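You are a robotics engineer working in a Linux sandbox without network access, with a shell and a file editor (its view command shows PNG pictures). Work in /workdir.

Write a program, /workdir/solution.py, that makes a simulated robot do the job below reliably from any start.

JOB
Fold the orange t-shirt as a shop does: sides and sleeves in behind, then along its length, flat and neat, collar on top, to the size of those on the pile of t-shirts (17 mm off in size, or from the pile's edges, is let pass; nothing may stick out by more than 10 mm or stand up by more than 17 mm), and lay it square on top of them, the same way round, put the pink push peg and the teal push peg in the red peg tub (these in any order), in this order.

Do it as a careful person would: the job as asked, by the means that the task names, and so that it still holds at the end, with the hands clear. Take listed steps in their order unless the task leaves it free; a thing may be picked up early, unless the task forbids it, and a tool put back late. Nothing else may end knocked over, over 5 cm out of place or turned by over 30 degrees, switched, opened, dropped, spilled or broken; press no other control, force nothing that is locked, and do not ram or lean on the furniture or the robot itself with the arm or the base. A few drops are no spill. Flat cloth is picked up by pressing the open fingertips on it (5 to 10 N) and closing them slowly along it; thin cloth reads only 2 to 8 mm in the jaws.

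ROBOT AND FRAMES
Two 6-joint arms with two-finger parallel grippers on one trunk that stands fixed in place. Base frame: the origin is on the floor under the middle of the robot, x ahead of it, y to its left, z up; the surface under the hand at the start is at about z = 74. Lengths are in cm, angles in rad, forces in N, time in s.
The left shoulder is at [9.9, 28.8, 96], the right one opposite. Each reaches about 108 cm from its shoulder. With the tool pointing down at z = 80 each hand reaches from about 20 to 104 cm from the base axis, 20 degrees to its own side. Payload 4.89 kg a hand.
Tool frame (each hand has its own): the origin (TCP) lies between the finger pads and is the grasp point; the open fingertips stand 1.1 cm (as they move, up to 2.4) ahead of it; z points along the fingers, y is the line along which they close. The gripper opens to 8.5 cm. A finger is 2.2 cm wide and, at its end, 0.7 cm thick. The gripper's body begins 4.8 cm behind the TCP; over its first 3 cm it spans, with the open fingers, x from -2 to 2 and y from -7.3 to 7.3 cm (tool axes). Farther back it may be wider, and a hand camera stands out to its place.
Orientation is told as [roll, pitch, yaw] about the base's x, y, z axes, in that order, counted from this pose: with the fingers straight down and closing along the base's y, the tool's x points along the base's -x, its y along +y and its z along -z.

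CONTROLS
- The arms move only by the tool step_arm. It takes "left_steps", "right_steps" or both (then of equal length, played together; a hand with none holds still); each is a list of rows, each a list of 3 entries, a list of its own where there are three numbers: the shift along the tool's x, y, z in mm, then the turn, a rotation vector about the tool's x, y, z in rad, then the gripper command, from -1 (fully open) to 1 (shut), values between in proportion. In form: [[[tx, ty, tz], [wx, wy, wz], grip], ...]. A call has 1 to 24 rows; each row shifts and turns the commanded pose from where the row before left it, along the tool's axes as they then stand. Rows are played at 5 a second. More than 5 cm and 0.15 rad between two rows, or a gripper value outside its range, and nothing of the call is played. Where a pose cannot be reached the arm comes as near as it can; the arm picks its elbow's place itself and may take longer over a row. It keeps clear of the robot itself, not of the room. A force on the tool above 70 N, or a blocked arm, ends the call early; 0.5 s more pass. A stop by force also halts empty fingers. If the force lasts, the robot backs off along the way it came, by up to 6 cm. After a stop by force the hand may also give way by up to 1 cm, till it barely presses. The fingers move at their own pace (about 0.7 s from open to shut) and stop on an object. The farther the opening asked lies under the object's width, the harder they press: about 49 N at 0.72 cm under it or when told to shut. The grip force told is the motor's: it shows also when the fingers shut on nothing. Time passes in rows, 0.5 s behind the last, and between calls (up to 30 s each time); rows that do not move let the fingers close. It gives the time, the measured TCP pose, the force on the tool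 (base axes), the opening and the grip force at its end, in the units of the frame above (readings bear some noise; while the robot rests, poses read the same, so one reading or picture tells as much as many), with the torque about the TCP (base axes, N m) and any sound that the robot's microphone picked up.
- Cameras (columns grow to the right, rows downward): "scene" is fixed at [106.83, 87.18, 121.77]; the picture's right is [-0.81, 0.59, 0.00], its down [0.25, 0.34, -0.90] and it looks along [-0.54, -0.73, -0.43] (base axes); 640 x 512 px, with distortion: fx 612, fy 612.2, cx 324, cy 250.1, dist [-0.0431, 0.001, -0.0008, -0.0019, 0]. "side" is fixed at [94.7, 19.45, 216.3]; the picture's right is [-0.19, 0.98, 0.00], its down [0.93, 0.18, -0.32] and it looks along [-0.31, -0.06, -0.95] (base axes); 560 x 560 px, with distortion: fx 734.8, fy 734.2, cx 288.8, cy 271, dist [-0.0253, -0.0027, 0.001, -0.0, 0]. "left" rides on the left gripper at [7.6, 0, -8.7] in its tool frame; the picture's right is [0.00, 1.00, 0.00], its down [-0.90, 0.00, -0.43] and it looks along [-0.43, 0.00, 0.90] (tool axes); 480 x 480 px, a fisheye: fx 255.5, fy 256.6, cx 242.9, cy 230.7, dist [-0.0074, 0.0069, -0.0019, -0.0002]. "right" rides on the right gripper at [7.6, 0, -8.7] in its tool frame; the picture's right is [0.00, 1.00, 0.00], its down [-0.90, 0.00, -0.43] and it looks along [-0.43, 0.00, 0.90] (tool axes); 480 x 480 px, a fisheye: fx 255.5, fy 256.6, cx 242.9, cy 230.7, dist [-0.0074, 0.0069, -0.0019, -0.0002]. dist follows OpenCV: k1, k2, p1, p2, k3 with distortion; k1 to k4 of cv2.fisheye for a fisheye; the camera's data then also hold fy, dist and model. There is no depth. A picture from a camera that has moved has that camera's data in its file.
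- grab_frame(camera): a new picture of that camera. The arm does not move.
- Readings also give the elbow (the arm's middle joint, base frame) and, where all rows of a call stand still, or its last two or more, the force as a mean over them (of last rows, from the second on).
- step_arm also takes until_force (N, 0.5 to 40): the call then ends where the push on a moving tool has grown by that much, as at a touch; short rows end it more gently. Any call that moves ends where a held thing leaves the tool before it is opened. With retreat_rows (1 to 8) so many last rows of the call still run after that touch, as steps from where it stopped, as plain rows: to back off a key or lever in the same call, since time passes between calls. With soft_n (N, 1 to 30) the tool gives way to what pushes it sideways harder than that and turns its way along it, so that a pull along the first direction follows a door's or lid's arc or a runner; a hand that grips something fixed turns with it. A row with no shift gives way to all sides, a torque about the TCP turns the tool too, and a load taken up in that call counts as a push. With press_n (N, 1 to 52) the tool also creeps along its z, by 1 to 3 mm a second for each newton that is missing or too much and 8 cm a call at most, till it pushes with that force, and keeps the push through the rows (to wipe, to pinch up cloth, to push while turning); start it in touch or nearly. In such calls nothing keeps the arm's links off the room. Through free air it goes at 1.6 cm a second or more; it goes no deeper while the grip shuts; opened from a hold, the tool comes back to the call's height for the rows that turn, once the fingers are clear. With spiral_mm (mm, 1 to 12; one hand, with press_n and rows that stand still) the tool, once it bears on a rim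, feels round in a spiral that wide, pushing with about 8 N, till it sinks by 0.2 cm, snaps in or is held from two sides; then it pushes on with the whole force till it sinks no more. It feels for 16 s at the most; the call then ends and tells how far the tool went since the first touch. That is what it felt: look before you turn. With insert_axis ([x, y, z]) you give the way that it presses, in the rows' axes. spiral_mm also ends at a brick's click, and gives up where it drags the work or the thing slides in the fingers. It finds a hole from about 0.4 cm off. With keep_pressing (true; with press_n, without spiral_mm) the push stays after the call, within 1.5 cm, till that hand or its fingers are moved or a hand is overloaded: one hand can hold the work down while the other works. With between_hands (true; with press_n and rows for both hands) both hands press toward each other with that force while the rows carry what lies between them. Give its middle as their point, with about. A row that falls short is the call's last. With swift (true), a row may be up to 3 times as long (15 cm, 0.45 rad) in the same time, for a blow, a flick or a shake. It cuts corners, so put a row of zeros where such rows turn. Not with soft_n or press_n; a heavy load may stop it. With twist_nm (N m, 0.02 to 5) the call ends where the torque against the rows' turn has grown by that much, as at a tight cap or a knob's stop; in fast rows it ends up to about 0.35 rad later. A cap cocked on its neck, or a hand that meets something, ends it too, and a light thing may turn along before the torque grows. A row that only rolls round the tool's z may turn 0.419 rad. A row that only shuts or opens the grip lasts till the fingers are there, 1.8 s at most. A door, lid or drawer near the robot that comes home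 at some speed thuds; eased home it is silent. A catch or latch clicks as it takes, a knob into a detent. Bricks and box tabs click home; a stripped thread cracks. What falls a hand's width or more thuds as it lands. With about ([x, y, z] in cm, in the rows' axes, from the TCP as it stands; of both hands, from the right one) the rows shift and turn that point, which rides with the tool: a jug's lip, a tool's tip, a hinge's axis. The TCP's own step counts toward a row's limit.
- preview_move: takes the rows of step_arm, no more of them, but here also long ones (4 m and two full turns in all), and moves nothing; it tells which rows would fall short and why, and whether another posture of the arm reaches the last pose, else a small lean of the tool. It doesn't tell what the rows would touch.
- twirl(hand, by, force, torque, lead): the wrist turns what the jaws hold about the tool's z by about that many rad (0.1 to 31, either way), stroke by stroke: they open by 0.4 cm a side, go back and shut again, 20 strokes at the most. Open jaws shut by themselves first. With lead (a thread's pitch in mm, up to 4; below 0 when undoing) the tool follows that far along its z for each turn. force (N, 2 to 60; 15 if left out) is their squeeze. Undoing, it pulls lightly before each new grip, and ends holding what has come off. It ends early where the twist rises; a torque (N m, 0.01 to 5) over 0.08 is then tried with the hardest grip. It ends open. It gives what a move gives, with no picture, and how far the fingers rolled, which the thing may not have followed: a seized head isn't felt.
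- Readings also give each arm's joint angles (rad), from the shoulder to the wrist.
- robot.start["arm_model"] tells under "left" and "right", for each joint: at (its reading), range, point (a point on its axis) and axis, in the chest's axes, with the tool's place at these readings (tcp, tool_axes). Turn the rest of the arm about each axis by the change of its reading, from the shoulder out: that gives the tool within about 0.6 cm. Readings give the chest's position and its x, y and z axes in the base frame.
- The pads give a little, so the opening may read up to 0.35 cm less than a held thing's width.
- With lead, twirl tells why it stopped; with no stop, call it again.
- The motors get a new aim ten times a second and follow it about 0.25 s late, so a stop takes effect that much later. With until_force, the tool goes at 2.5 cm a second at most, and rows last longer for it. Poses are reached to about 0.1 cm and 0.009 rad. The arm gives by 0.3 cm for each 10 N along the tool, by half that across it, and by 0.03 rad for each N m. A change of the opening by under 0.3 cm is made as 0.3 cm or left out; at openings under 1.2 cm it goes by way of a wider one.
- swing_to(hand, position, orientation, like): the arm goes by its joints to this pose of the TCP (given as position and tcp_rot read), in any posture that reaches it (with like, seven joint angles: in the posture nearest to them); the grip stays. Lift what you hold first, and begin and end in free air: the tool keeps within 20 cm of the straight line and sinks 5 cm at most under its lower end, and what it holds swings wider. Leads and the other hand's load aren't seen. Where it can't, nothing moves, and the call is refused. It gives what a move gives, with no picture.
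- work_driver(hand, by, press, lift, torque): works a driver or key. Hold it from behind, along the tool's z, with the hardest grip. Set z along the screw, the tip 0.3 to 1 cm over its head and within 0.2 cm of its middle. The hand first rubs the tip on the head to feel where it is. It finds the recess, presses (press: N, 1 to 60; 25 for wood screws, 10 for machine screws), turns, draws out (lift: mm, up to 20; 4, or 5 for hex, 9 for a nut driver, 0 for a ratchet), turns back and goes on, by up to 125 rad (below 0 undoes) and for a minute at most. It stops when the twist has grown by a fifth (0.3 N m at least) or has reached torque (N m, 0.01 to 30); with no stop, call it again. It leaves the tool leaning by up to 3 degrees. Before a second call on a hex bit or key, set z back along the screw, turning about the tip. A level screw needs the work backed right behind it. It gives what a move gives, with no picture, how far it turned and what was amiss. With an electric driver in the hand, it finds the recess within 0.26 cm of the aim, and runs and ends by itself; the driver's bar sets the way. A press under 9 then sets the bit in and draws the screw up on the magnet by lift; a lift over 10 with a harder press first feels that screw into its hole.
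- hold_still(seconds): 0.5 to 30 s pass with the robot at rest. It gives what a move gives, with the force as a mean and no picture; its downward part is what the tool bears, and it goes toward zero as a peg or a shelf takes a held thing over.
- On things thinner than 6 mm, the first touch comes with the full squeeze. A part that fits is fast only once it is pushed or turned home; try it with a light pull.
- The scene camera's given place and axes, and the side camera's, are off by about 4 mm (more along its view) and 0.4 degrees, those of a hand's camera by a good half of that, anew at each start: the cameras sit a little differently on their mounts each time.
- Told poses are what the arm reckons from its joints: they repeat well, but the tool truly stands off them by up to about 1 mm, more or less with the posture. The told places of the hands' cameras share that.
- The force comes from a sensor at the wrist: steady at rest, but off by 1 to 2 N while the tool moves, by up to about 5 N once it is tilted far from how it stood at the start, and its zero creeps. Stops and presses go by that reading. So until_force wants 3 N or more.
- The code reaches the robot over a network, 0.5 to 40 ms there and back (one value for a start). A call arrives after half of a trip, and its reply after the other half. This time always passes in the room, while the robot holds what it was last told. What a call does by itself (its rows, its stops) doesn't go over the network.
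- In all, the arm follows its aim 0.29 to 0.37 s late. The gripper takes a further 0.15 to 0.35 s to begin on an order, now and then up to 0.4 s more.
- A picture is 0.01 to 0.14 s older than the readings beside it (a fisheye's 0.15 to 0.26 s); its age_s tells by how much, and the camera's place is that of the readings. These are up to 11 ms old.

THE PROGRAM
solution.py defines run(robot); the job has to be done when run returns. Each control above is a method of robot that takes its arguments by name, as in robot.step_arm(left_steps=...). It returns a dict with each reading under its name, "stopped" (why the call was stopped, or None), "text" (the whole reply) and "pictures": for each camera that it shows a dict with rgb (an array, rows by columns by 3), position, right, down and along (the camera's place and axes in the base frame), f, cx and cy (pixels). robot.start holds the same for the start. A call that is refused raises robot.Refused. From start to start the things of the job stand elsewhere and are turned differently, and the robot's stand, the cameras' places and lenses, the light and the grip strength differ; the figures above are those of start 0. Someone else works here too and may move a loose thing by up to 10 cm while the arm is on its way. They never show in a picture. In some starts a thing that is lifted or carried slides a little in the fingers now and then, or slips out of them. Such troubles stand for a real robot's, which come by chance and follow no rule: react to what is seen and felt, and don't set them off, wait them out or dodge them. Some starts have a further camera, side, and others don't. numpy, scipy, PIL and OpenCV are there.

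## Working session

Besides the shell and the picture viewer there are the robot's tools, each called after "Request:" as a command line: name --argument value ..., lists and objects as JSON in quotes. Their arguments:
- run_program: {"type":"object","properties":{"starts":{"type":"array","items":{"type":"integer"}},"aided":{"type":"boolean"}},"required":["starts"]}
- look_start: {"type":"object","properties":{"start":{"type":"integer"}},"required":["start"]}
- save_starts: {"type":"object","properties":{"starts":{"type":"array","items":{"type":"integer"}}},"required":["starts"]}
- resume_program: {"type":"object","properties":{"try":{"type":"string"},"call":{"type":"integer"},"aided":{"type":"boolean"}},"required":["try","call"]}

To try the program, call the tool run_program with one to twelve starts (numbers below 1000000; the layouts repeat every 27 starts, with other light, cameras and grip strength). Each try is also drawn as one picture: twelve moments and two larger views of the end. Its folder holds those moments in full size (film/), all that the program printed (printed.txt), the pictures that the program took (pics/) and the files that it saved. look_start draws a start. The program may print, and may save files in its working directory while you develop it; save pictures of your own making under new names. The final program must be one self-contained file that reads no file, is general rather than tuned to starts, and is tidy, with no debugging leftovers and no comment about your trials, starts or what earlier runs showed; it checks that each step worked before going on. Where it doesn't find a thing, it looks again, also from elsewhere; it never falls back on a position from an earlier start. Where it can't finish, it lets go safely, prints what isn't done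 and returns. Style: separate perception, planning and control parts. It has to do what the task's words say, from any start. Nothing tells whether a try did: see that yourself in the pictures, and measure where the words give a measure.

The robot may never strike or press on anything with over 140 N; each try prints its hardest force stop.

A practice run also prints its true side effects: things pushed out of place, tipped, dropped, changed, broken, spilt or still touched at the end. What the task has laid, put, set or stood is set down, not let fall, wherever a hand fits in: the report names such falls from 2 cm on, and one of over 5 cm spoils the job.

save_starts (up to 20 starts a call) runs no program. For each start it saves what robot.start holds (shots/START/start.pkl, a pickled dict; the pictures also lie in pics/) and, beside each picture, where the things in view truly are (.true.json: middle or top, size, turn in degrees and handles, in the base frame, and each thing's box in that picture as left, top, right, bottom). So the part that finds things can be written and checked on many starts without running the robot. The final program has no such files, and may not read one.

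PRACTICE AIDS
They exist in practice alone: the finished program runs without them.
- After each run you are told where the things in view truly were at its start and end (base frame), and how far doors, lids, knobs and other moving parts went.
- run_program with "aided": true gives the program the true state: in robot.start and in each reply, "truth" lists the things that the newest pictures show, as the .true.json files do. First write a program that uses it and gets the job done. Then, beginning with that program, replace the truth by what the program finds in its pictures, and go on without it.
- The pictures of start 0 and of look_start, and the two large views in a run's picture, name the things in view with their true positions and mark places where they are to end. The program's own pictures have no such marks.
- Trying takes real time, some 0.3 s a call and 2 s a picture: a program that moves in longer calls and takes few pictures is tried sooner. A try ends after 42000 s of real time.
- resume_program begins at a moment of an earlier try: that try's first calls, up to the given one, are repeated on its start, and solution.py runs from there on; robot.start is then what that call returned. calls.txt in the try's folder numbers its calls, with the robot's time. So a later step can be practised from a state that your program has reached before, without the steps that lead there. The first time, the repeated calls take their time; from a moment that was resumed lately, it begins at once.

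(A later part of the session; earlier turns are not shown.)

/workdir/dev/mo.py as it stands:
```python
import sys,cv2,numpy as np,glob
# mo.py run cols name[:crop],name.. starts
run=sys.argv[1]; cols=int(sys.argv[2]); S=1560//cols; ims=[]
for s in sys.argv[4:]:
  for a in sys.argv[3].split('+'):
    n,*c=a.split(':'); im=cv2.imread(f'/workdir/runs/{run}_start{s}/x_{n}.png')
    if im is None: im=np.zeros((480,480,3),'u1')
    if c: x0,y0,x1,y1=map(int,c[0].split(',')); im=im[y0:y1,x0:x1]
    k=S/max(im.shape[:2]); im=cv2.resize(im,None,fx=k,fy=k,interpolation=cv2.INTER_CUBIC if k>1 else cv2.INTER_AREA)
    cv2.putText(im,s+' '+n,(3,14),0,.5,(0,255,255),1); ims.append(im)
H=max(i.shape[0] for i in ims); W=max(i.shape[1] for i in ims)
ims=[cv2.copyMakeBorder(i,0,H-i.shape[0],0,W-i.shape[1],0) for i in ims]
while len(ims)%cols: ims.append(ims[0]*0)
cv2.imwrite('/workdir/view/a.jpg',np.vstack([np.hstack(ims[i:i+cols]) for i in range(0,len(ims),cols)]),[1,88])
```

```bash
cd /workdir; for s in 32 7 5 0 2 20 13 17 24; do echo "== $s"; grep -E "^(# (B4|C3|C4|T1|T2|T3|T4)|measured|\{)" runs/017_start$s/log.txt | cut -c1-330; done
```

```text
== 32
{'A': {'on': 37.2}, 'T': {'low': 4.5, 'pitch': 0.6}, 'X': {'shift': (-1.5, 0, 0.06, -0.3)}}
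measured A4 [ 0.28 -0.31] -0.4 hem 16.0 cuff [ 29.58 -23.2 ] 147 None
measured B4 [ 0.02 -0.18] -0.9 w [18.85 18.58 18.32 17.79] skew 0.41 None
# B4 T3212 own [[0.2, -3.3, 1.4], [0.6, 2.8, 1.9], [35.1, -6.5, 0.6], [33.8, 3.5, 1.6]] cor [[-0.3, -8.7, 1.4], [39.0, -9.9, -0.7], [41.7, 7.4, -0.7], [0.8, 9.1, 0.3]] neck [40.2, -2.2, -4.1] mid [22.9, -0.8, 0.6] top 3.7 0.5
# C3 T3732 own [[37.7, -5.1, 3.1], [35.0, 2.9, 4.2], [34.9, -6.3, 0.3], [32.9, 3.9, 0.8]] cor [[20.8, 8.0, 2.1], [20.4, -9.9, 1.3], [39.0, -9.5, -0.6], [41.5, 7.6, 0.0]] neck [40.2, -1.9, -3.8] mid [30.3, -0.9, 1.1] top 4.2 0.26
measured C4 [20.36 -0.83] 0.6 w [19.24 18.37 17.49 15.74] skew 0.07 ('edge', np.float64(40.99), 0.001)
# C4 T3983 own [[38.9, -5.7, -0.1], [39.6, 1.8, 1.0], [34.9, -6.2, 0.5], [33.0, 3.9, 0.9]] cor [[20.8, 7.9, 2.1], [20.4, -9.9, 1.2], [39.2, -10.0, 3.2], [41.5, 7.6, -0.4]] neck [39.6, -1.8, -4.1] mid [30.4, -1.0, 1.2] top 3.9 0.26
# T1 T4423 own [[35.0, -5.3, 0.6], [35.1, 1.5, 1.2], [30.4, -6.3, 0.5], [28.5, 3.9, 0.9]] cor [[15.9, -9.9, 1.1], [34.9, -10.4, 2.0], [36.9, 7.5, 1.6], [16.4, 8.0, 2.1]] neck [38.2, -1.9, 0.2] mid [26.1, -1.0, 1.2] top 3.6 0.28
# T2 T5161 own [[0.5, 21.2, 1.1], [5.0, 17.0, 0.5], [-14.1, 1.0, 14.2], [-15.7, 12.1, 8.0]] cor [[9.8, 12.2, 0.5], [-3.9, 24.3, 0.8], [-16.5, 10.7, 9.0], [-13.7, -8.7, 25.2]] neck [-16.5, 1.2, 25.9] mid [-8.4, 6.4, 10.6] top 27.9 0.31
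# T3 T5548 own [[0.3, 21.2, 1.1], [5.0, 17.0, 0.4], [-6.4, 0.5, 8.5], [-10.3, 14.8, 1.3]] cor [[9.7, 12.6, 1.0], [-4.3, 24.1, 0.8], [-14.6, 10.0, 3.8], [3.3, -8.6, 6.3]] neck [5.3, 1.1, 7.3] mid [-4.1, 6.1, 5.5] top 10.3 0.34
# T4 T5754 own [[0.3, 21.2, -5.1], [5.0, 17.0, -5.8], [-6.9, 0.7, 2.1], [-10.4, 14.8, -5.0]] cor [[9.8, 12.7, -5.3], [-4.3, 24.1, -5.4], [-14.8, 10.3, -2.6], [2.4, -8.9, 1.2]] neck [5.4, 0.9, 0.2] mid [-4.2, 6.2, -0.8] top 3.9 0.34
# T4 T5756 own [[0.3, 21.2, -5.1], [5.0, 17.0, -5.8], [-6.9, 0.7, 2.1], [-10.4, 14.8, -5.0]] cor [[9.8, 12.7, -5.3], [-4.3, 24.1, -5.4], [-14.8, 10.3, -2.6], [2.4, -8.9, 1.2]] neck [5.4, 0.9, 0.2] mid [-4.2, 6.2, -0.8] top 3.9 0.34
== 7
{'B': {'track': [(3, 1.0), (3.5, 4), (3.5, 8)]}, 'T': {'last': -0.2}}
measured A4 [-0.05 -0.6 ] 1.3 hem 15.8 cuff [29.62 23.11] 32 None
measured B4 [-0.01 -1.1 ] 2.7 w [18.16 18.4  18.65 19.13] skew 0.03 None
# B4 T2291 own [[0.4, -2.7, 1.2], [1.3, 2.9, 1.6], [33.1, -3.5, 1.6], [34.9, 5.6, 0.8]] cor [[-0.2, 7.7, 0.6], [0.6, -9.5, 1.7], [41.1, -8.3, -1.7], [41.5, 9.4, -1.4]] neck [40.4, 1.1, -3.3] mid [22.9, 0.0, 0.6] top 2.3 0.52
# C3 T3371 own [[36.3, -3.8, 3.5], [35.6, 4.3, 3.8], [32.7, -3.7, 1.1], [34.5, 5.6, 0.4]] cor [[19.6, 9.0, 1.9], [20.9, -9.5, 0.9], [41.1, -8.4, -0.9], [41.3, 9.5, -0.7]] neck [40.6, 1.1, -2.7] mid [29.9, 0.3, 1.1] top 4.4 0.28
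measured C4 [19.68  0.28] 1.0 w [19.16 18.8  18.43 17.7 ] skew 0.01 ('edge', np.float64(40.84), -0.006)
# C4 T3560 own [[38.7, -2.9, 1.8], [38.7, 4.1, 0.9], [32.7, -3.7, 1.2], [34.6, 5.5, 0.5]] cor [[19.6, 9.1, 1.9], [20.9, -9.4, 0.9], [41.0, -8.4, -1.0], [41.3, 9.4, -1.2]] neck [40.3, 1.0, -3.0] mid [30.1, 0.3, 1.1] top 4.2 0.28
# T1 T3692 own [[37.5, -4.1, 3.0], [37.2, 5.4, 1.3], [32.7, -3.6, 1.2], [34.4, 5.5, 0.5]] cor [[19.1, 8.5, 1.6], [21.4, -9.9, 0.8], [38.7, -8.1, 2.7], [39.5, 9.5, 3.1]] neck [40.7, 0.3, 1.3] mid [29.8, 0.2, 1.3] top 4.3 0.27
# T2 T4335 own [[-4.5, 19.3, 1.2], [0.9, 14.4, 0.9], [-6.5, -5.9, 18.5], [-11.3, -0.5, 19.1]] cor [[5.2, 11.8, 1.7], [-9.5, 21.4, 0.6], [-16.7, -5.3, 28.8], [-13.8, -9.2, 27.9]] neck [-16.0, 0.4, 29.4] mid [-10.0, 4.5, 14.3] top 31.0 0.26
# T3 T4851 own [[-4.7, 19.3, 1.2], [1.0, 14.3, 1.0], [-2.1, -7.5, 7.0], [0.7, 5.7, 6.6]] cor [[6.7, -5.5, 7.5], [-9.5, 21.4, 0.5], [-14.6, 11.7, 2.6], [-2.7, -8.6, 7.3]] neck [4.0, 0.5, 10.6] mid [-3.1, 4.2, 6.4] top 12.6 0.3
# T4 T5150 own [[-4.7, 19.3, -5.0], [1.0, 14.3, -5.2], [-2.4, -7.4, 0.8], [0.6, 5.8, 0.5]] cor [[11.7, 4.5, 1.3], [-9.5, 21.4, -5.7], [-14.9, 10.6, -3.2], [8.4, -9.2, 2.0]] neck [10.1, -0.5, 0.2] mid [-3.1, 4.2, 0.0] top 4.1 0.35
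measured T4 [-10.09   5.48] -18.1 w [24.07 21.01 17.95] skew -3.79 far [ 9.76 10.48 11.73] pile ([69.1, -41.2, 79.2], 24.0)
# T4 T5153 own [[-4.7, 19.3, -5.0], [1.0, 14.3, -5.2], [-2.4, -7.4, 0.8], [0.6, 5.8, 0.5]] cor [[11.7, 4.5, 1.3], [-9.5, 21.4, -5.7], [-14.9, 10.6, -3.2], [8.4, -9.2, 2.0]] neck [10.1, -0.5, 0.2] mid [-3.1, 4.2, 0.0] top 4.1 0.35
== 5
{'X': {'pat': 6, 'shift': (1, -1.5, 0, -0.6)}}
measured A4 [ 0.61 -0.18] 0.0 hem 16.3 cuff [ 29.4  -23.56] 149 None
measured B4 [ 0.2  -0.26] -0.1 w [18.52 18.44 18.37 18.22] skew 0.36 None
# B4 T3516 own [[0.5, -3.5, 2.4], [0.7, 2.9, 1.9], [35.3, -6.2, 0.6], [33.3, 4.1, 2.1]] cor [[0.8, 8.8, 0.6], [-0.0, -8.8, 0.2], [40.8, -7.5, -3.7], [41.8, 7.8, -0.2]] neck [40.6, -1.8, -3.7] mid [22.9, -0.4, 0.7] top 4.0 0.49
# C3 T4035 own [[37.5, -3.2, 2.9], [35.7, 2.7, 3.9], [35.0, -6.0, 0.3], [32.7, 4.4, 0.9]] cor [[20.6, 8.3, 0.5], [20.3, -9.6, 1.2], [40.0, -8.5, 0.2], [41.3, 8.1, 0.6]] neck [41.0, -1.6, -3.0] mid [30.1, -0.5, 1.2] top 4.1 0.26
measured C4 [20.34 -1.2 ] 3.6 w [19.19 18.49 17.79 16.39] skew 0.43 ('edge', np.float64(40.58), -0.001)
# C4 T4219 own [[39.3, -3.3, 0.8], [39.7, 2.8, 1.0], [35.3, -5.9, 0.6], [32.8, 4.5, 1.0]] cor [[20.6, 8.1, 0.5], [20.7, -9.8, 1.1], [40.2, -8.3, -0.7], [41.4, 8.2, 0.2]] neck [40.3, -1.3, -3.7] mid [30.4, -0.5, 1.2] top 4.2 0.25
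# T1 T4766 own [[38.8, -4.2, 1.3], [39.6, 2.8, 1.9], [36.2, -6.0, 0.2], [33.4, 4.3, 0.9]] cor [[21.1, 7.6, 0.6], [21.9, -10.3, 1.0], [38.3, -9.3, 2.6], [39.3, 7.9, 3.7]] neck [40.5, -1.7, 0.2] mid [31.1, -0.7, 1.2] top 4.4 0.24
# T2 T5853 own [[-14.9, 3.6, 27.8], [-14.7, -2.7, 28.3], [-14.3, 5.6, 24.5], [-13.1, -4.6, 21.7]] cor [[-9.8, -8.4, 11.6], [-9.5, 9.4, 12.4], [-13.8, 9.5, 27.2], [-17.9, -4.7, 27.4]] neck [-16.8, 1.5, 27.4] mid [-12.9, 0.3, 20.1] top 30.7 0.1
# T3 T6207 own [[3.6, 3.6, 9.8], [4.6, -2.7, 9.9], [2.5, 5.5, 7.3], [0.2, -4.6, 7.1]] cor [[4.3, -9.1, 7.1], [4.1, 9.5, 8.8], [-10.0, 9.8, 8.1], [-11.3, -8.0, 7.9]] neck [2.1, 1.4, 9.7] mid [-1.7, 0.5, 7.8] top 12.4 0.21
# T4 T6289 own [[8.2, 2.9, 1.8], [7.5, -2.4, 1.1], [2.8, 5.6, 2.3], [0.2, -4.6, 1.0]] cor [[8.8, -8.0, 1.9], [8.2, 9.0, 0.3], [-10.2, 10.0, 1.4], [-11.6, -7.8, 1.4]] neck [8.1, 1.0, 3.7] mid [-1.2, 0.4, 1.4] top 5.3 0.26
measured T4 [-10.14   0.45] -3.9 w [18.72 18.02 17.31] skew -0.02 far [ 8.21  9.69 10.84] pile ([65.6, -40.3, 79.2], 30.0)
# T4 T6290 own [[8.2, 2.9, 1.8], [7.5, -2.4, 1.1], [2.8, 5.6, 2.3], [0.2, -4.6, 1.0]] cor [[8.8, -8.0, 1.9], [8.2, 9.0, 0.3], [-10.2, 10.0, 1.4], [-11.6, -7.8, 1.4]] neck [8.1, 1.0, 3.7] mid [-1.2, 0.4, 1.4] top 5.3 0.26
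measured T7 [-10.74   0.53] -3.8 w [18.22 17.95 17.68] skew -0.03 far [ 8.62  9.73 10.81] pile ([65.7, -40.3, 79.2], 30.0)
measured T8 [-10.28  -0.17] -4.7 w [17.53 17.62 17.7 ] skew 0.10 far [ 9.19 10.23 11.34] pile ([65.7, -40.3, 79.2], 30.0)
== 0
{'B': {'wide': 3.6}, 'T': {'low': 3.0}, 'X': {'pat': 10}}
measured A4 [ 0.52 -0.42] -0.5 hem 15.6 cuff [ 29.81 -22.73] 148 None
measured B4 [0.2  0.68] -3.5 w [16.51 17.23 17.96 19.4 ] skew -0.49 None
# B4 T2396 own [[2.2, -0.6, 1.6], [0.5, 2.9, 2.1], [34.3, -7.2, 0.8], [32.8, 2.3, 1.5]] cor [[0.1, -7.1, 0.5], [39.7, -10.5, -0.1], [41.9, 7.5, 0.1], [0.8, 9.1, 0.4]] neck [40.4, -1.1, -3.3] mid [22.8, -0.6, 0.6] top 3.8 0.49
# C3 T3687 own [[37.7, -3.5, 2.6], [36.8, 1.6, 4.2], [34.2, -7.1, 0.4], [32.6, 2.5, 1.2]] cor [[20.8, -9.5, 2.7], [39.8, -10.4, 0.2], [42.0, 7.4, 0.0], [20.9, 8.2, 1.8]] neck [40.7, -0.8, -2.9] mid [30.2, -1.1, 1.2] top 4.2 0.27
measured C4 [20.4  -0.68] -0.8 w [18.07 18.11 18.15 18.23] skew 0.01 ('edge', np.float64(45.83), -0.002)
# C4 T3792 own [[38.3, -3.7, 0.9], [39.5, 1.0, 0.8], [34.3, -7.1, 0.6], [32.6, 2.5, 1.2]] cor [[20.5, -9.5, 2.5], [40.0, -10.3, 0.1], [41.9, 7.4, -0.4], [20.7, 8.3, 1.4]] neck [40.4, -0.8, -3.2] mid [30.3, -1.1, 1.2] top 3.9 0.27
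# T1 T4163 own [[38.5, -3.4, 1.4], [39.6, 0.9, 2.2], [35.3, -6.8, 0.4], [33.1, 2.3, 1.2]] cor [[21.1, 7.4, 1.6], [22.0, -10.3, 2.5], [39.1, -8.9, 3.0], [39.4, 8.2, 2.9]] neck [39.5, -0.4, 0.1] mid [30.9, -1.4, 1.3] top 4.1 0.24
# T2 T5116 own [[-14.0, 1.2, 28.4], [-13.8, -1.7, 28.9], [-13.7, 5.9, 24.1], [-13.6, -3.1, 21.5]] cor [[-10.0, -7.4, 11.7], [-9.5, 9.4, 13.0], [-14.2, 9.2, 18.8], [-14.4, -9.1, 29.2]] neck [-16.2, -0.6, 27.3] mid [-13.4, 0.6, 20.1] top 30.0 0.08
# T3 T5610 own [[5.2, 1.6, 9.6], [5.7, -1.6, 10.1], [2.1, 5.9, 7.3], [-0.2, -3.5, 7.6]] cor [[4.4, -8.7, 7.3], [4.8, 8.1, 6.6], [-9.0, 10.1, 7.9], [-10.3, -7.7, 7.2]] neck [2.0, -0.6, 9.5] mid [-1.4, 0.6, 7.8] top 11.3 0.21
# T4 T6001 own [[6.8, 1.8, 1.9], [7.8, -1.4, 1.5], [2.1, 6.1, 1.7], [-0.3, -3.5, 1.5]] cor [[8.6, -9.0, 2.0], [8.7, 7.7, 1.2], [-9.2, 10.1, 1.5], [-10.5, -7.7, 1.9]] neck [5.5, -1.1, 3.3] mid [-1.1, 0.5, 1.5] top 5.8 0.24
measured T4 [-9.33  1.41] -5.9 w [19.19 18.4  17.61] skew -0.20 far [ 8.34  9.1  10.58] pile ([73.6, -40.4, 79.2], 30.0)
# T4 T6003 own [[6.8, 1.8, 1.9], [7.8, -1.4, 1.5], [2.1, 6.1, 1.7], [-0.3, -3.5, 1.5]] cor [[8.6, -9.0, 2.0], [8.7, 7.7, 1.2], [-9.2, 10.1, 1.5], [-10.5, -7.7, 1.9]] neck [5.5, -1.1, 3.3] mid [-1.1, 0.5, 1.5] top 5.8 0.24
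measured T7 [-10.27   1.55] -5.9 w [18.96 18.52 18.08] skew -0.16 far [ 9.7  10.5  11.22] pile ([73.6, -40.4, 79.2], 30.0)
== 2
{'B': {'up': 3.5}, 'T': {'end': 1.9}}
measured A4 [ 0.51 -0.49] 1.4 hem 16.5 cuff [29.71 22.93] 32 None
measured B4 [ 0.56 -0.2 ] 1.6 w [18.63 18.78 18.93 19.23] skew -0.01 None
# B4 T2835 own [[0.6, -2.4, 1.9], [1.2, 3.4, 0.9], [33.4, -3.7, 1.9], [35.6, 6.2, 0.8]] cor [[0.4, 8.8, 1.3], [0.8, -8.8, 0.2], [40.9, -7.9, -2.3], [41.8, 9.1, -1.6]] neck [40.2, 1.3, -4.3] mid [23.2, 0.6, 0.5] top 2.7 0.5
# C3 T3628 own [[37.4, -2.1, 4.4], [36.6, 4.9, 3.4], [33.3, -3.9, 1.3], [35.4, 6.1, 0.3]] cor [[22.2, 10.0, 0.8], [21.7, -8.9, 1.1], [41.4, -7.9, -1.3], [41.9, 9.0, -0.6]] neck [40.7, 1.2, -3.6] mid [30.8, 0.7, 1.0] top 4.4 0.25
measured C4 [20.97  0.58] 1.9 w [18.98 18.87 18.77 18.55] skew 0.12 ('edge', np.float64(40.83), 0.005)
# C4 T3913 own [[40.3, -1.6, -0.4], [39.8, 4.8, 0.8], [33.3, -3.9, 1.3], [35.4, 6.1, 0.6]] cor [[22.2, 10.0, 0.8], [21.7, -9.0, 1.0], [40.9, -8.1, -2.1], [41.6, 9.1, -1.6]] neck [40.0, 1.2, -4.1] mid [31.0, 0.7, 1.0] top 3.9 0.25
# T1 T4248 own [[40.7, -1.9, 1.9], [39.7, 4.9, 1.4], [34.3, -3.9, 1.1], [35.9, 5.9, 0.4]] cor [[22.9, 9.7, 0.8], [23.2, -9.4, 1.3], [39.0, -7.6, 3.5], [41.2, 8.2, 3.0]] neck [40.6, -0.3, 0.2] mid [31.7, 0.6, 1.3] top 5.3 0.24
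# T2 T5025 own [[-16.7, 2.6, 27.4], [-15.7, -3.1, 27.2], [-12.8, 4.9, 22.1], [-13.8, -4.9, 23.2]] cor [[-11.3, 10.2, 12.2], [-14.6, 9.3, 18.3], [-16.6, -6.9, 29.2], [-9.7, -7.9, 13.2]] neck [-17.6, 1.4, 26.1] mid [-13.5, 0.4, 19.7] top 30.1 0.1
# T3 T5538 own [[1.5, 1.8, 11.0], [3.3, -3.2, 11.1], [1.6, 5.1, 6.9], [1.9, -5.0, 7.4]] cor [[3.5, 9.2, 7.0], [-9.0, 10.5, 6.3], [-9.9, -8.3, 8.7], [3.3, -8.9, 7.3]] neck [0.3, 1.2, 10.2] mid [-1.6, 0.6, 8.0] top 13.3 0.21
# T4 T5896 own [[9.1, 1.5, 2.0], [7.7, -3.5, 1.0], [1.5, 5.1, 0.9], [2.1, -5.3, 1.5]] cor [[10.2, 8.1, 1.1], [-9.0, 10.5, 0.0], [-10.1, -8.3, 2.4], [7.4, -8.6, 2.0]] neck [8.3, 0.5, 2.5] mid [-0.8, 0.5, 1.3] top 4.9 0.26
measured T4 [-9.22  0.88] -2.6 w [19.2  18.7  18.19] skew 0.61 far [ 8.96  9.59 10.13] pile ([57.2, -39.9, 79.2], -23.0)
# T4 T5897 own [[9.1, 1.5, 2.0], [7.7, -3.5, 1.0], [1.5, 5.1, 0.9], [2.1, -5.3, 1.5]] cor [[10.2, 8.1, 1.1], [-9.0, 10.5, 0.0], [-10.1, -8.3, 2.4], [7.4, -8.6, 2.0]] neck [8.3, 0.5, 2.5] mid [-0.8, 0.5, 1.3] top 4.9 0.26
== 20
{'B': {'inset': -0.3}, 'C': {'inset': -0.4}, 'X': {'shift': (1.5, 0, -0.06, -0.9)}}
measured A4 [0.29 0.03] 0.2 hem 16.2 cuff [29.5  23.35] 33 None
measured B4 [0.12 0.44] 0.5 w [18.9  19.   19.11 19.33] skew -0.00 None
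# B4 T3595 own [[0.5, -2.3, 1.7], [0.8, 3.7, 2.0], [33.7, -4.3, 1.7], [35.2, 5.8, 0.7]] cor [[0.2, 9.0, 1.3], [0.6, -9.0, 0.3], [41.2, -8.0, -1.6], [41.8, 9.0, -1.4]] neck [40.3, 1.0, -3.9] mid [23.1, 0.5, 0.6] top 2.9 0.53
# C3 T4239 own [[35.9, -2.6, 3.9], [36.0, 4.7, 3.8], [33.3, -4.3, 0.9], [35.0, 5.8, 0.4]] cor [[20.5, 9.4, 0.8], [20.3, -8.5, 1.6], [41.2, -8.2, -0.8], [41.8, 9.1, -1.0]] neck [40.7, 0.9, -3.3] mid [30.3, 0.4, 1.0] top 4.2 0.28
measured C4 [19.86  0.44] -0.2 w [18.92 19.11 19.31 19.69] skew 0.12 ('edge', np.float64(45.76), -0.001)
# C4 T4503 own [[39.2, -2.5, 1.4], [39.3, 4.5, 0.8], [33.3, -4.4, 1.0], [35.0, 5.7, 0.6]] cor [[20.5, 9.4, 0.8], [20.2, -8.5, 1.5], [41.0, -8.4, -1.2], [41.7, 9.1, -1.3]] neck [40.4, 0.9, -3.5] mid [30.4, 0.4, 1.0] top 3.8 0.28
# T1 T4898 own [[39.2, -2.1, 2.4], [39.3, 4.3, 1.2], [34.1, -4.3, 1.0], [35.2, 5.6, 0.4]] cor [[20.9, 8.8, 0.8], [22.0, -9.7, 1.8], [39.1, -8.5, 2.9], [40.9, 7.5, 3.0]] neck [41.0, -0.2, -0.5] mid [31.0, 0.2, 1.2] top 3.9 0.26
# T2 T5652 own [[-14.3, 2.3, 28.8], [-14.6, -3.2, 28.3], [-13.1, 4.9, 21.4], [-13.6, -5.2, 23.6]] cor [[-9.9, -8.1, 12.3], [-12.5, 10.1, 12.4], [-15.5, 9.1, 19.2], [-13.6, -9.0, 20.9]] neck [-17.6, 0.8, 27.4] mid [-13.4, 0.2, 20.1] top 30.8 0.09
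# T3 T6138 own [[6.4, 2.7, 10.2], [5.4, -3.2, 9.6], [0.5, 4.5, 7.2], [2.4, -5.4, 7.4]] cor [[4.7, 9.6, 7.5], [-9.7, 10.0, 6.9], [-10.4, -8.4, 8.6], [5.1, -8.8, 6.5]] neck [2.1, 0.7, 10.2] mid [-1.2, 0.1, 7.7] top 12.9 0.22
# T4 T6243 own [[8.6, 2.4, 0.8], [8.0, -3.3, 0.9], [0.5, 4.5, 1.0], [2.4, -5.4, 1.9]] cor [[9.8, 8.7, 2.4], [-9.7, 10.1, 0.5], [-10.7, -8.4, 2.3], [9.4, -7.9, 2.7]] neck [10.5, -0.3, 1.3] mid [-0.8, 0.1, 1.2] top 3.5 0.27
measured T4 [-10.67   0.25] -1.4 w [19.17 18.92 18.67] skew 0.01 far [10.18 11.07 11.95] pile ([70.1, -34.0, 79.2], -1.0)
# T4 T6245 own [[8.6, 2.4, 0.8], [8.0, -3.3, 0.9], [0.5, 4.5, 1.0], [2.4, -5.4, 1.9]] cor [[9.8, 8.7, 2.4], [-9.7, 10.1, 0.5], [-10.7, -8.4, 2.3], [9.4, -7.9, 2.7]] neck [10.5, -0.3, 1.3] mid [-0.8, 0.1, 1.2] top 3.5 0.27
measured T8 [-9.65  0.45] -2.6 w [19.21 19.15 19.08] skew 0.08 far [10.82 11.46 12.41] pile ([70.1, -34.0, 79.2], -1.0)
== 13
{'B': {'inset': -1.6, 'jaws': 3.2}, 'T': {'bite': 1.5}}
measured A4 [0.07 0.29] -0.4 hem 15.5 cuff [29.59 23.18] 33 None
measured B4 [-0.31  0.21] 0.7 w [18.71 18.99 19.27 19.82] skew 0.05 None
# B4 T2431 own [[0.2, -2.3, 1.9], [0.7, 5.1, 1.3], [34.3, -2.6, 1.1], [34.9, 5.7, 0.6]] cor [[0.5, 9.5, 0.2], [0.2, -9.1, 0.3], [41.1, -8.2, -1.4], [40.7, 9.0, 0.0]] neck [40.7, 1.3, -3.2] mid [22.8, 0.5, 0.6] top 3.1 0.53
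# C3 T3522 own [[38.3, -4.1, 1.4], [37.1, 6.1, 3.1], [33.8, -2.8, 1.1], [34.5, 5.6, 0.4]] cor [[19.6, 9.7, 1.6], [19.7, -9.2, 1.2], [41.0, -8.5, -0.8], [40.9, 8.4, -0.6]] neck [40.6, 1.1, -2.8] mid [29.7, 0.4, 1.2] top 4.2 0.29
measured C4 [19.87  1.4 ] -3.1 w [18.97 19.11 19.24 19.51] skew -0.14 ('edge', np.float64(46.07), 0.007)
# C4 T3738 own [[38.7, -4.4, 0.9], [39.2, 5.5, 1.7], [34.3, -2.8, 1.2], [35.6, 5.4, 0.5]] cor [[19.6, -8.2, 1.0], [40.8, -9.0, -1.2], [41.4, 8.3, -0.9], [20.9, 10.7, 1.4]] neck [40.5, 0.5, -3.7] mid [30.5, 0.7, 1.1] top 3.7 0.28
# T1 T4106 own [[37.7, -4.2, 2.5], [37.2, 6.5, 2.3], [34.6, -2.7, 1.1], [35.6, 5.4, 0.4]] cor [[20.8, 10.2, 1.3], [20.4, -8.7, 1.0], [39.0, -8.7, 3.3], [40.3, 7.7, 3.3]] neck [40.5, -0.5, 0.4] mid [30.6, 0.6, 1.2] top 4.2 0.27
# T2 T5075 own [[-13.5, 5.1, 29.8], [-13.6, -6.0, 28.4], [-13.7, 3.2, 24.2], [-14.0, -4.7, 25.5]] cor [[-9.9, -8.6, 11.0], [-9.9, 8.6, 12.1], [-14.2, 10.1, 28.8], [-13.7, -9.5, 26.4]] neck [-17.0, 1.2, 28.9] mid [-13.2, 0.1, 20.7] top 31.6 0.1
# T3 T5658 own [[5.2, 4.8, 10.1], [4.9, -5.9, 9.1], [2.3, 3.1, 7.2], [2.9, -4.7, 7.4]] cor [[5.4, -9.8, 6.9], [4.8, 9.6, 10.5], [-9.9, 10.3, 6.9], [-11.3, -8.3, 7.7]] neck [2.2, 0.8, 10.4] mid [-1.3, 0.3, 7.7] top 13.2 0.23
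# T4 T6031 own [[7.9, 4.4, 1.2], [6.7, -5.8, 0.7], [2.3, 3.1, 1.0], [3.1, -4.8, 1.8]] cor [[9.6, -7.3, 1.6], [10.3, 8.6, 1.7], [-10.0, 10.3, 0.5], [-11.6, -8.2, 1.3]] neck [10.5, -0.1, 0.8] mid [-1.0, 0.3, 1.3] top 3.7 0.29
measured T4 [-11.22   0.77] -3.7 w [19.24 19.29 19.33] skew 0.31 far [10.31 11.08 11.76] pile ([73.5, -39.2, 79.2], 35.0)
# T4 T6033 own [[7.9, 4.4, 1.2], [6.7, -5.8, 0.7], [2.3, 3.1, 1.0], [3.1, -4.8, 1.8]] cor [[9.6, -7.3, 1.6], [10.3, 8.6, 1.7], [-10.0, 10.3, 0.5], [-11.6, -8.2, 1.3]] neck [10.5, -0.1, 0.8] mid [-1.0, 0.3, 1.3] top 3.7 0.29
== 17
{'T': {'pitch': 0.9}}
measured A4 [ 0.35 -0.01] -0.0 hem 16.3 cuff [29.55 23.26] 33 None
measured B4 [0.51 0.12] 1.0 w [18.51 18.78 19.06 19.62] skew 0.06 None
# B4 T3020 own [[0.8, -2.5, 1.7], [1.2, 3.3, 1.7], [32.7, -3.7, 1.6], [35.2, 5.4, 0.7]] cor [[0.2, 8.2, 0.5], [0.9, -9.3, 0.7], [40.9, -8.1, -2.3], [41.4, 8.2, -2.4]] neck [39.9, 1.1, -4.3] mid [23.2, 0.2, 0.6] top 3.9 0.52
# C3 T3727 own [[36.9, -2.5, 4.2], [38.1, 4.2, 3.3], [32.5, -3.9, 1.1], [35.0, 5.3, 0.4]] cor [[20.9, 9.8, 2.0], [21.4, -8.8, 2.2], [41.1, -8.2, -1.9], [41.6, 8.3, -1.8]] neck [40.3, 1.0, -3.8] mid [30.6, 0.2, 1.1] top 4.2 0.27
measured C4 [20.64  0.59] -1.4 w [19.51 18.8  18.09 16.67] skew -0.34 ('edge', np.float64(55.61), -0.0)
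# C4 T3901 own [[40.0, -2.0, 0.6], [39.3, 4.0, 1.7], [32.5, -3.9, 1.2], [35.0, 5.3, 0.6]] cor [[20.8, 9.8, 1.9], [21.3, -8.7, 2.1], [40.7, -8.4, -2.4], [41.2, 8.4, -2.4]] neck [39.8, 1.0, -4.2] mid [30.7, 0.2, 1.0] top 3.5 0.26
# T1 T4262 own [[39.7, -2.2, 1.7], [39.0, 3.4, 2.7], [32.8, -4.0, 1.2], [35.3, 4.9, 0.4]] cor [[21.5, 9.8, 2.0], [22.1, -8.9, 1.2], [39.2, -8.0, 2.8], [38.8, 8.5, 2.0]] neck [39.2, 0.9, -0.6] mid [31.0, 0.1, 1.2] top 3.7 0.24
# T2 T4962 own [[-14.4, 1.6, 28.2], [-13.5, -3.3, 28.5], [-13.5, 4.2, 20.7], [-13.2, -5.0, 22.9]] cor [[-10.6, -9.4, 11.4], [-10.5, 9.0, 11.9], [-14.7, 9.0, 20.3], [-13.9, -8.9, 17.5]] neck [-16.0, -1.0, 26.3] mid [-13.2, -0.0, 19.5] top 29.2 0.08
# T3 T5497 own [[5.6, 1.8, 10.1], [5.0, -3.2, 9.9], [-0.6, 4.5, 7.7], [0.8, -5.0, 7.5]] cor [[3.9, -8.6, 7.8], [3.9, 8.9, 8.0], [-10.3, 9.5, 7.8], [-11.0, -9.1, 6.6]] neck [1.5, -1.0, 9.0] mid [-2.0, 0.3, 7.7] top 11.1 0.22
# T4 T5831 own [[7.6, 1.3, 1.0], [7.5, -3.4, 1.0], [-0.6, 4.4, 1.6], [0.9, -5.2, 1.6]] cor [[10.7, -5.3, 2.7], [9.2, 7.8, 1.7], [-10.4, 9.5, 1.5], [-11.0, -9.1, 0.4]] neck [9.7, -1.1, 0.2] mid [-1.5, 0.2, 1.3] top 4.1 0.26
measured T4 [-10.7  -0.2] 0.3 w [19.76 18.94 18.12] skew 0.58 far [ 8.83 10.25 11.43] pile ([72.7, -29.9, 79.2], 1.0)
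# T4 T5833 own [[7.6, 1.3, 1.0], [7.5, -3.4, 1.0], [-0.6, 4.4, 1.6], [0.9, -5.2, 1.6]] cor [[10.7, -5.3, 2.7], [9.2, 7.8, 1.7], [-10.4, 9.5, 1.5], [-11.0, -9.1, 0.4]] neck [9.7, -1.1, 0.2] mid [-1.5, 0.2, 1.3] top 4.1 0.26
== 24
{'B': {'jaws': 3.2}, 'C': {'jaws': 3.2}, 'T': {'pitch': 0.9, 'low': 3.2}}
measured A4 [0.55 0.01] 0.4 hem 16.2 cuff [29.54 23.27] 33 None
measured B4 [0.34 0.5 ] -0.1 w [19.23 19.02 18.8  18.38] skew -0.02 None
# B4 T2634 own [[0.6, -2.1, 1.4], [0.4, 4.2, 1.7], [32.6, -4.9, 2.0], [35.1, 5.9, 0.7]] cor [[0.1, 9.0, 1.3], [0.5, -8.9, 0.5], [41.2, -7.7, -2.2], [42.2, 7.7, -1.4]] neck [40.3, 0.9, -3.7] mid [22.9, 0.2, 0.6] top 3.1 0.51
# C3 T3614 own [[36.0, -2.9, 3.9], [37.0, 5.2, 4.8], [32.0, -5.0, 1.4], [34.7, 5.8, 0.4]] cor [[21.4, 9.3, 0.6], [22.0, -9.2, 0.7], [41.2, -8.0, -1.2], [42.2, 7.8, -0.3]] neck [40.9, 0.8, -2.8] mid [30.3, 0.1, 1.1] top 4.9 0.27
measured C4 [20.67  0.38] -1.1 w [19.25 19.24 19.23 19.21] skew -0.17 ('edge', np.float64(50.59), -0.004)
# C4 T3819 own [[40.4, -3.0, 1.0], [40.4, 4.7, 1.1], [32.1, -5.1, 1.5], [34.7, 5.8, 0.6]] cor [[21.4, 9.3, 0.6], [21.9, -9.1, 2.4], [40.9, -8.1, -1.9], [42.1, 7.8, -0.8]] neck [40.3, 0.8, -3.2] mid [30.5, 0.1, 1.1] top 4.1 0.26
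# T1 T4118 own [[39.8, -3.0, 2.5], [39.6, 4.7, 2.5], [32.3, -5.2, 1.3], [34.8, 5.7, 0.4]] cor [[21.5, 9.2, 0.8], [22.1, -9.3, 0.8], [39.8, -9.3, 3.1], [43.4, 5.6, 0.6]] neck [41.5, 0.3, -0.1] mid [30.6, 0.0, 1.2] top 3.7 0.27
# T2 T4614 own [[-13.7, 2.8, 29.0], [-13.7, -4.6, 29.0], [-13.4, 5.5, 20.0], [-13.9, -5.8, 22.7]] cor [[-9.3, -8.7, 11.3], [-11.6, 9.3, 11.9], [-15.4, 8.4, 16.9], [-18.1, -5.6, 30.3]] neck [-17.6, -0.4, 27.8] mid [-13.4, -0.1, 19.1] top 30.3 0.09
# T3 T5183 own [[5.2, 3.0, 10.7], [4.8, -4.5, 10.2], [-1.0, 5.4, 7.2], [0.9, -5.6, 7.4]] cor [[4.2, -9.2, 6.5], [4.2, 9.5, 8.7], [-10.4, 9.8, 8.1], [-10.8, -8.6, 8.3]] neck [2.1, -0.5, 10.8] mid [-2.4, 0.1, 7.7] top 13.4 0.22
# T4 T5424 own [[8.1, 2.5, 0.7], [7.5, -4.6, 1.0], [-1.0, 5.4, 1.0], [0.9, -5.7, 1.6]] cor [[6.6, -9.3, 1.1], [8.5, 9.2, 1.5], [-10.5, 9.8, 1.8], [-11.0, -8.6, 2.0]] neck [8.6, -0.8, 0.2] mid [-2.1, 0.1, 1.3] top 3.8 0.26
measured T4 [-10.45   0.18] -1.0 w [18.98 18.71 18.43] skew 0.05 far [ 7.94  8.82 10.  ] pile ([83.6, -11.5, 79.2], 1.0)
# T4 T5426 own [[8.1, 2.5, 0.7], [7.5, -4.6, 1.0], [-1.0, 5.4, 1.0], [0.9, -5.7, 1.6]] cor [[6.6, -9.3, 1.1], [8.5, 9.2, 1.5], [-10.5, 9.8, 1.8], [-11.0, -8.6, 2.0]] neck [8.6, -0.8, 0.2] mid [-2.1, 0.1, 1.3] top 3.8 0.26
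```

```bash
cd /workdir; python3 dev/mo.py 017 4 B3_left+B3_right+B5_left+B5_right+B6_left+B6_right+B6_side+B4_side 9; cp view/a.jpg view/b.jpg; python3 dev/mo.py 017 4 T0_left+T0_right+T1_left+T1_right 32 7 20; grep -nE "^(# B|measured|plan|TROUBLE|SHORT)" runs/017_start9/log.txt | cut -c1-300 | head -30
```

```text
4:plan left 1 [88.49  0.33 74.  ] edge 50.49 0.007 shirt [58.06 -4.43 74.  ] 0.161
32:measured A4 [ 0.36 -0.06] 1.1 hem 16.2 cuff [29.73 22.88] 32 None
38:# B1 T1994 own [[0.8, -2.0, 1.6], [0.5, 14.1, 0.7], [33.6, 23.8, 0.3], [35.5, 6.2, 1.0]] cor [[0.5, 14.1, 0.7], [0.8, -8.8, 0.3], [40.4, -7.4, -2.9], [35.3, 23.1, 0.1]] neck [40.1, 1.6, -4.5] mid [23.3, 3.6, 0.3] top 2.0 0.72
41:# B2 T2200 own [[0.8, -2.1, 1.6], [0.6, 8.2, 6.5], [34.4, 10.5, 11.4], [35.4, 6.1, 1.0]] cor [[0.2, 9.5, 1.1], [0.8, -8.8, 0.3], [40.5, -7.3, -2.8], [39.9, 10.6, 0.5]] neck [40.4, 1.7, -4.3] mid [23.3, 2.2, 1.6] top 13.0 0.55
43:# B3 T2343 own [[0.8, -2.1, 1.6], [0.8, 2.4, 1.9], [34.3, -2.9, 1.0], [35.4, 6.1, 0.6]] cor [[0.2, 8.8, 0.2], [0.8, -8.9, 0.3], [40.5, -7.3, -2.8], [41.8, 8.9, -1.5]] neck [40.0, 1.7, -4.5] mid [23.3, 0.7, 0.6] top 3.9 0.49
45:# B5 T2387 own [[0.8, -2.1, 1.6], [0.8, 2.3, 1.3], [34.8, -2.7, 1.3], [35.5, 6.1, 0.7]] cor [[0.3, 8.8, 0.2], [0.8, -8.9, 0.3], [40.4, -7.3, -2.9], [41.8, 8.9, -1.6]] neck [39.9, 1.7, -4.5] mid [23.3, 0.7, 0.5] top 3.8 0.5
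47:# B6 T2401 own [[0.8, -2.1, 1.6], [0.8, 2.3, 1.3], [34.8, -2.7, 1.3], [35.5, 6.1, 0.7]] cor [[0.3, 8.8, 0.2], [0.8, -8.9, 0.3], [40.4, -7.3, -2.9], [41.8, 8.9, -1.6]] neck [39.9, 1.7, -4.5] mid [23.3, 0.7, 0.5] top 3.8 0.5
49:measured B4 [ 0.34 -0.12] 2.1 w [18.11 18.32 18.52 18.94] skew 0.01 None
50:# B4 T2415 own [[0.8, -2.1, 1.6], [0.8, 2.3, 1.3], [34.8, -2.7, 1.3], [35.5, 6.1, 0.7]] cor [[0.3, 8.8, 0.2], [0.8, -8.9, 0.3], [40.4, -7.3, -2.9], [41.8, 8.9, -1.6]] neck [39.9, 1.7, -4.5] mid [23.3, 0.7, 0.5] top 3.8 0.5
92:TROUBLE an edge of the shirt is not where it should be
```

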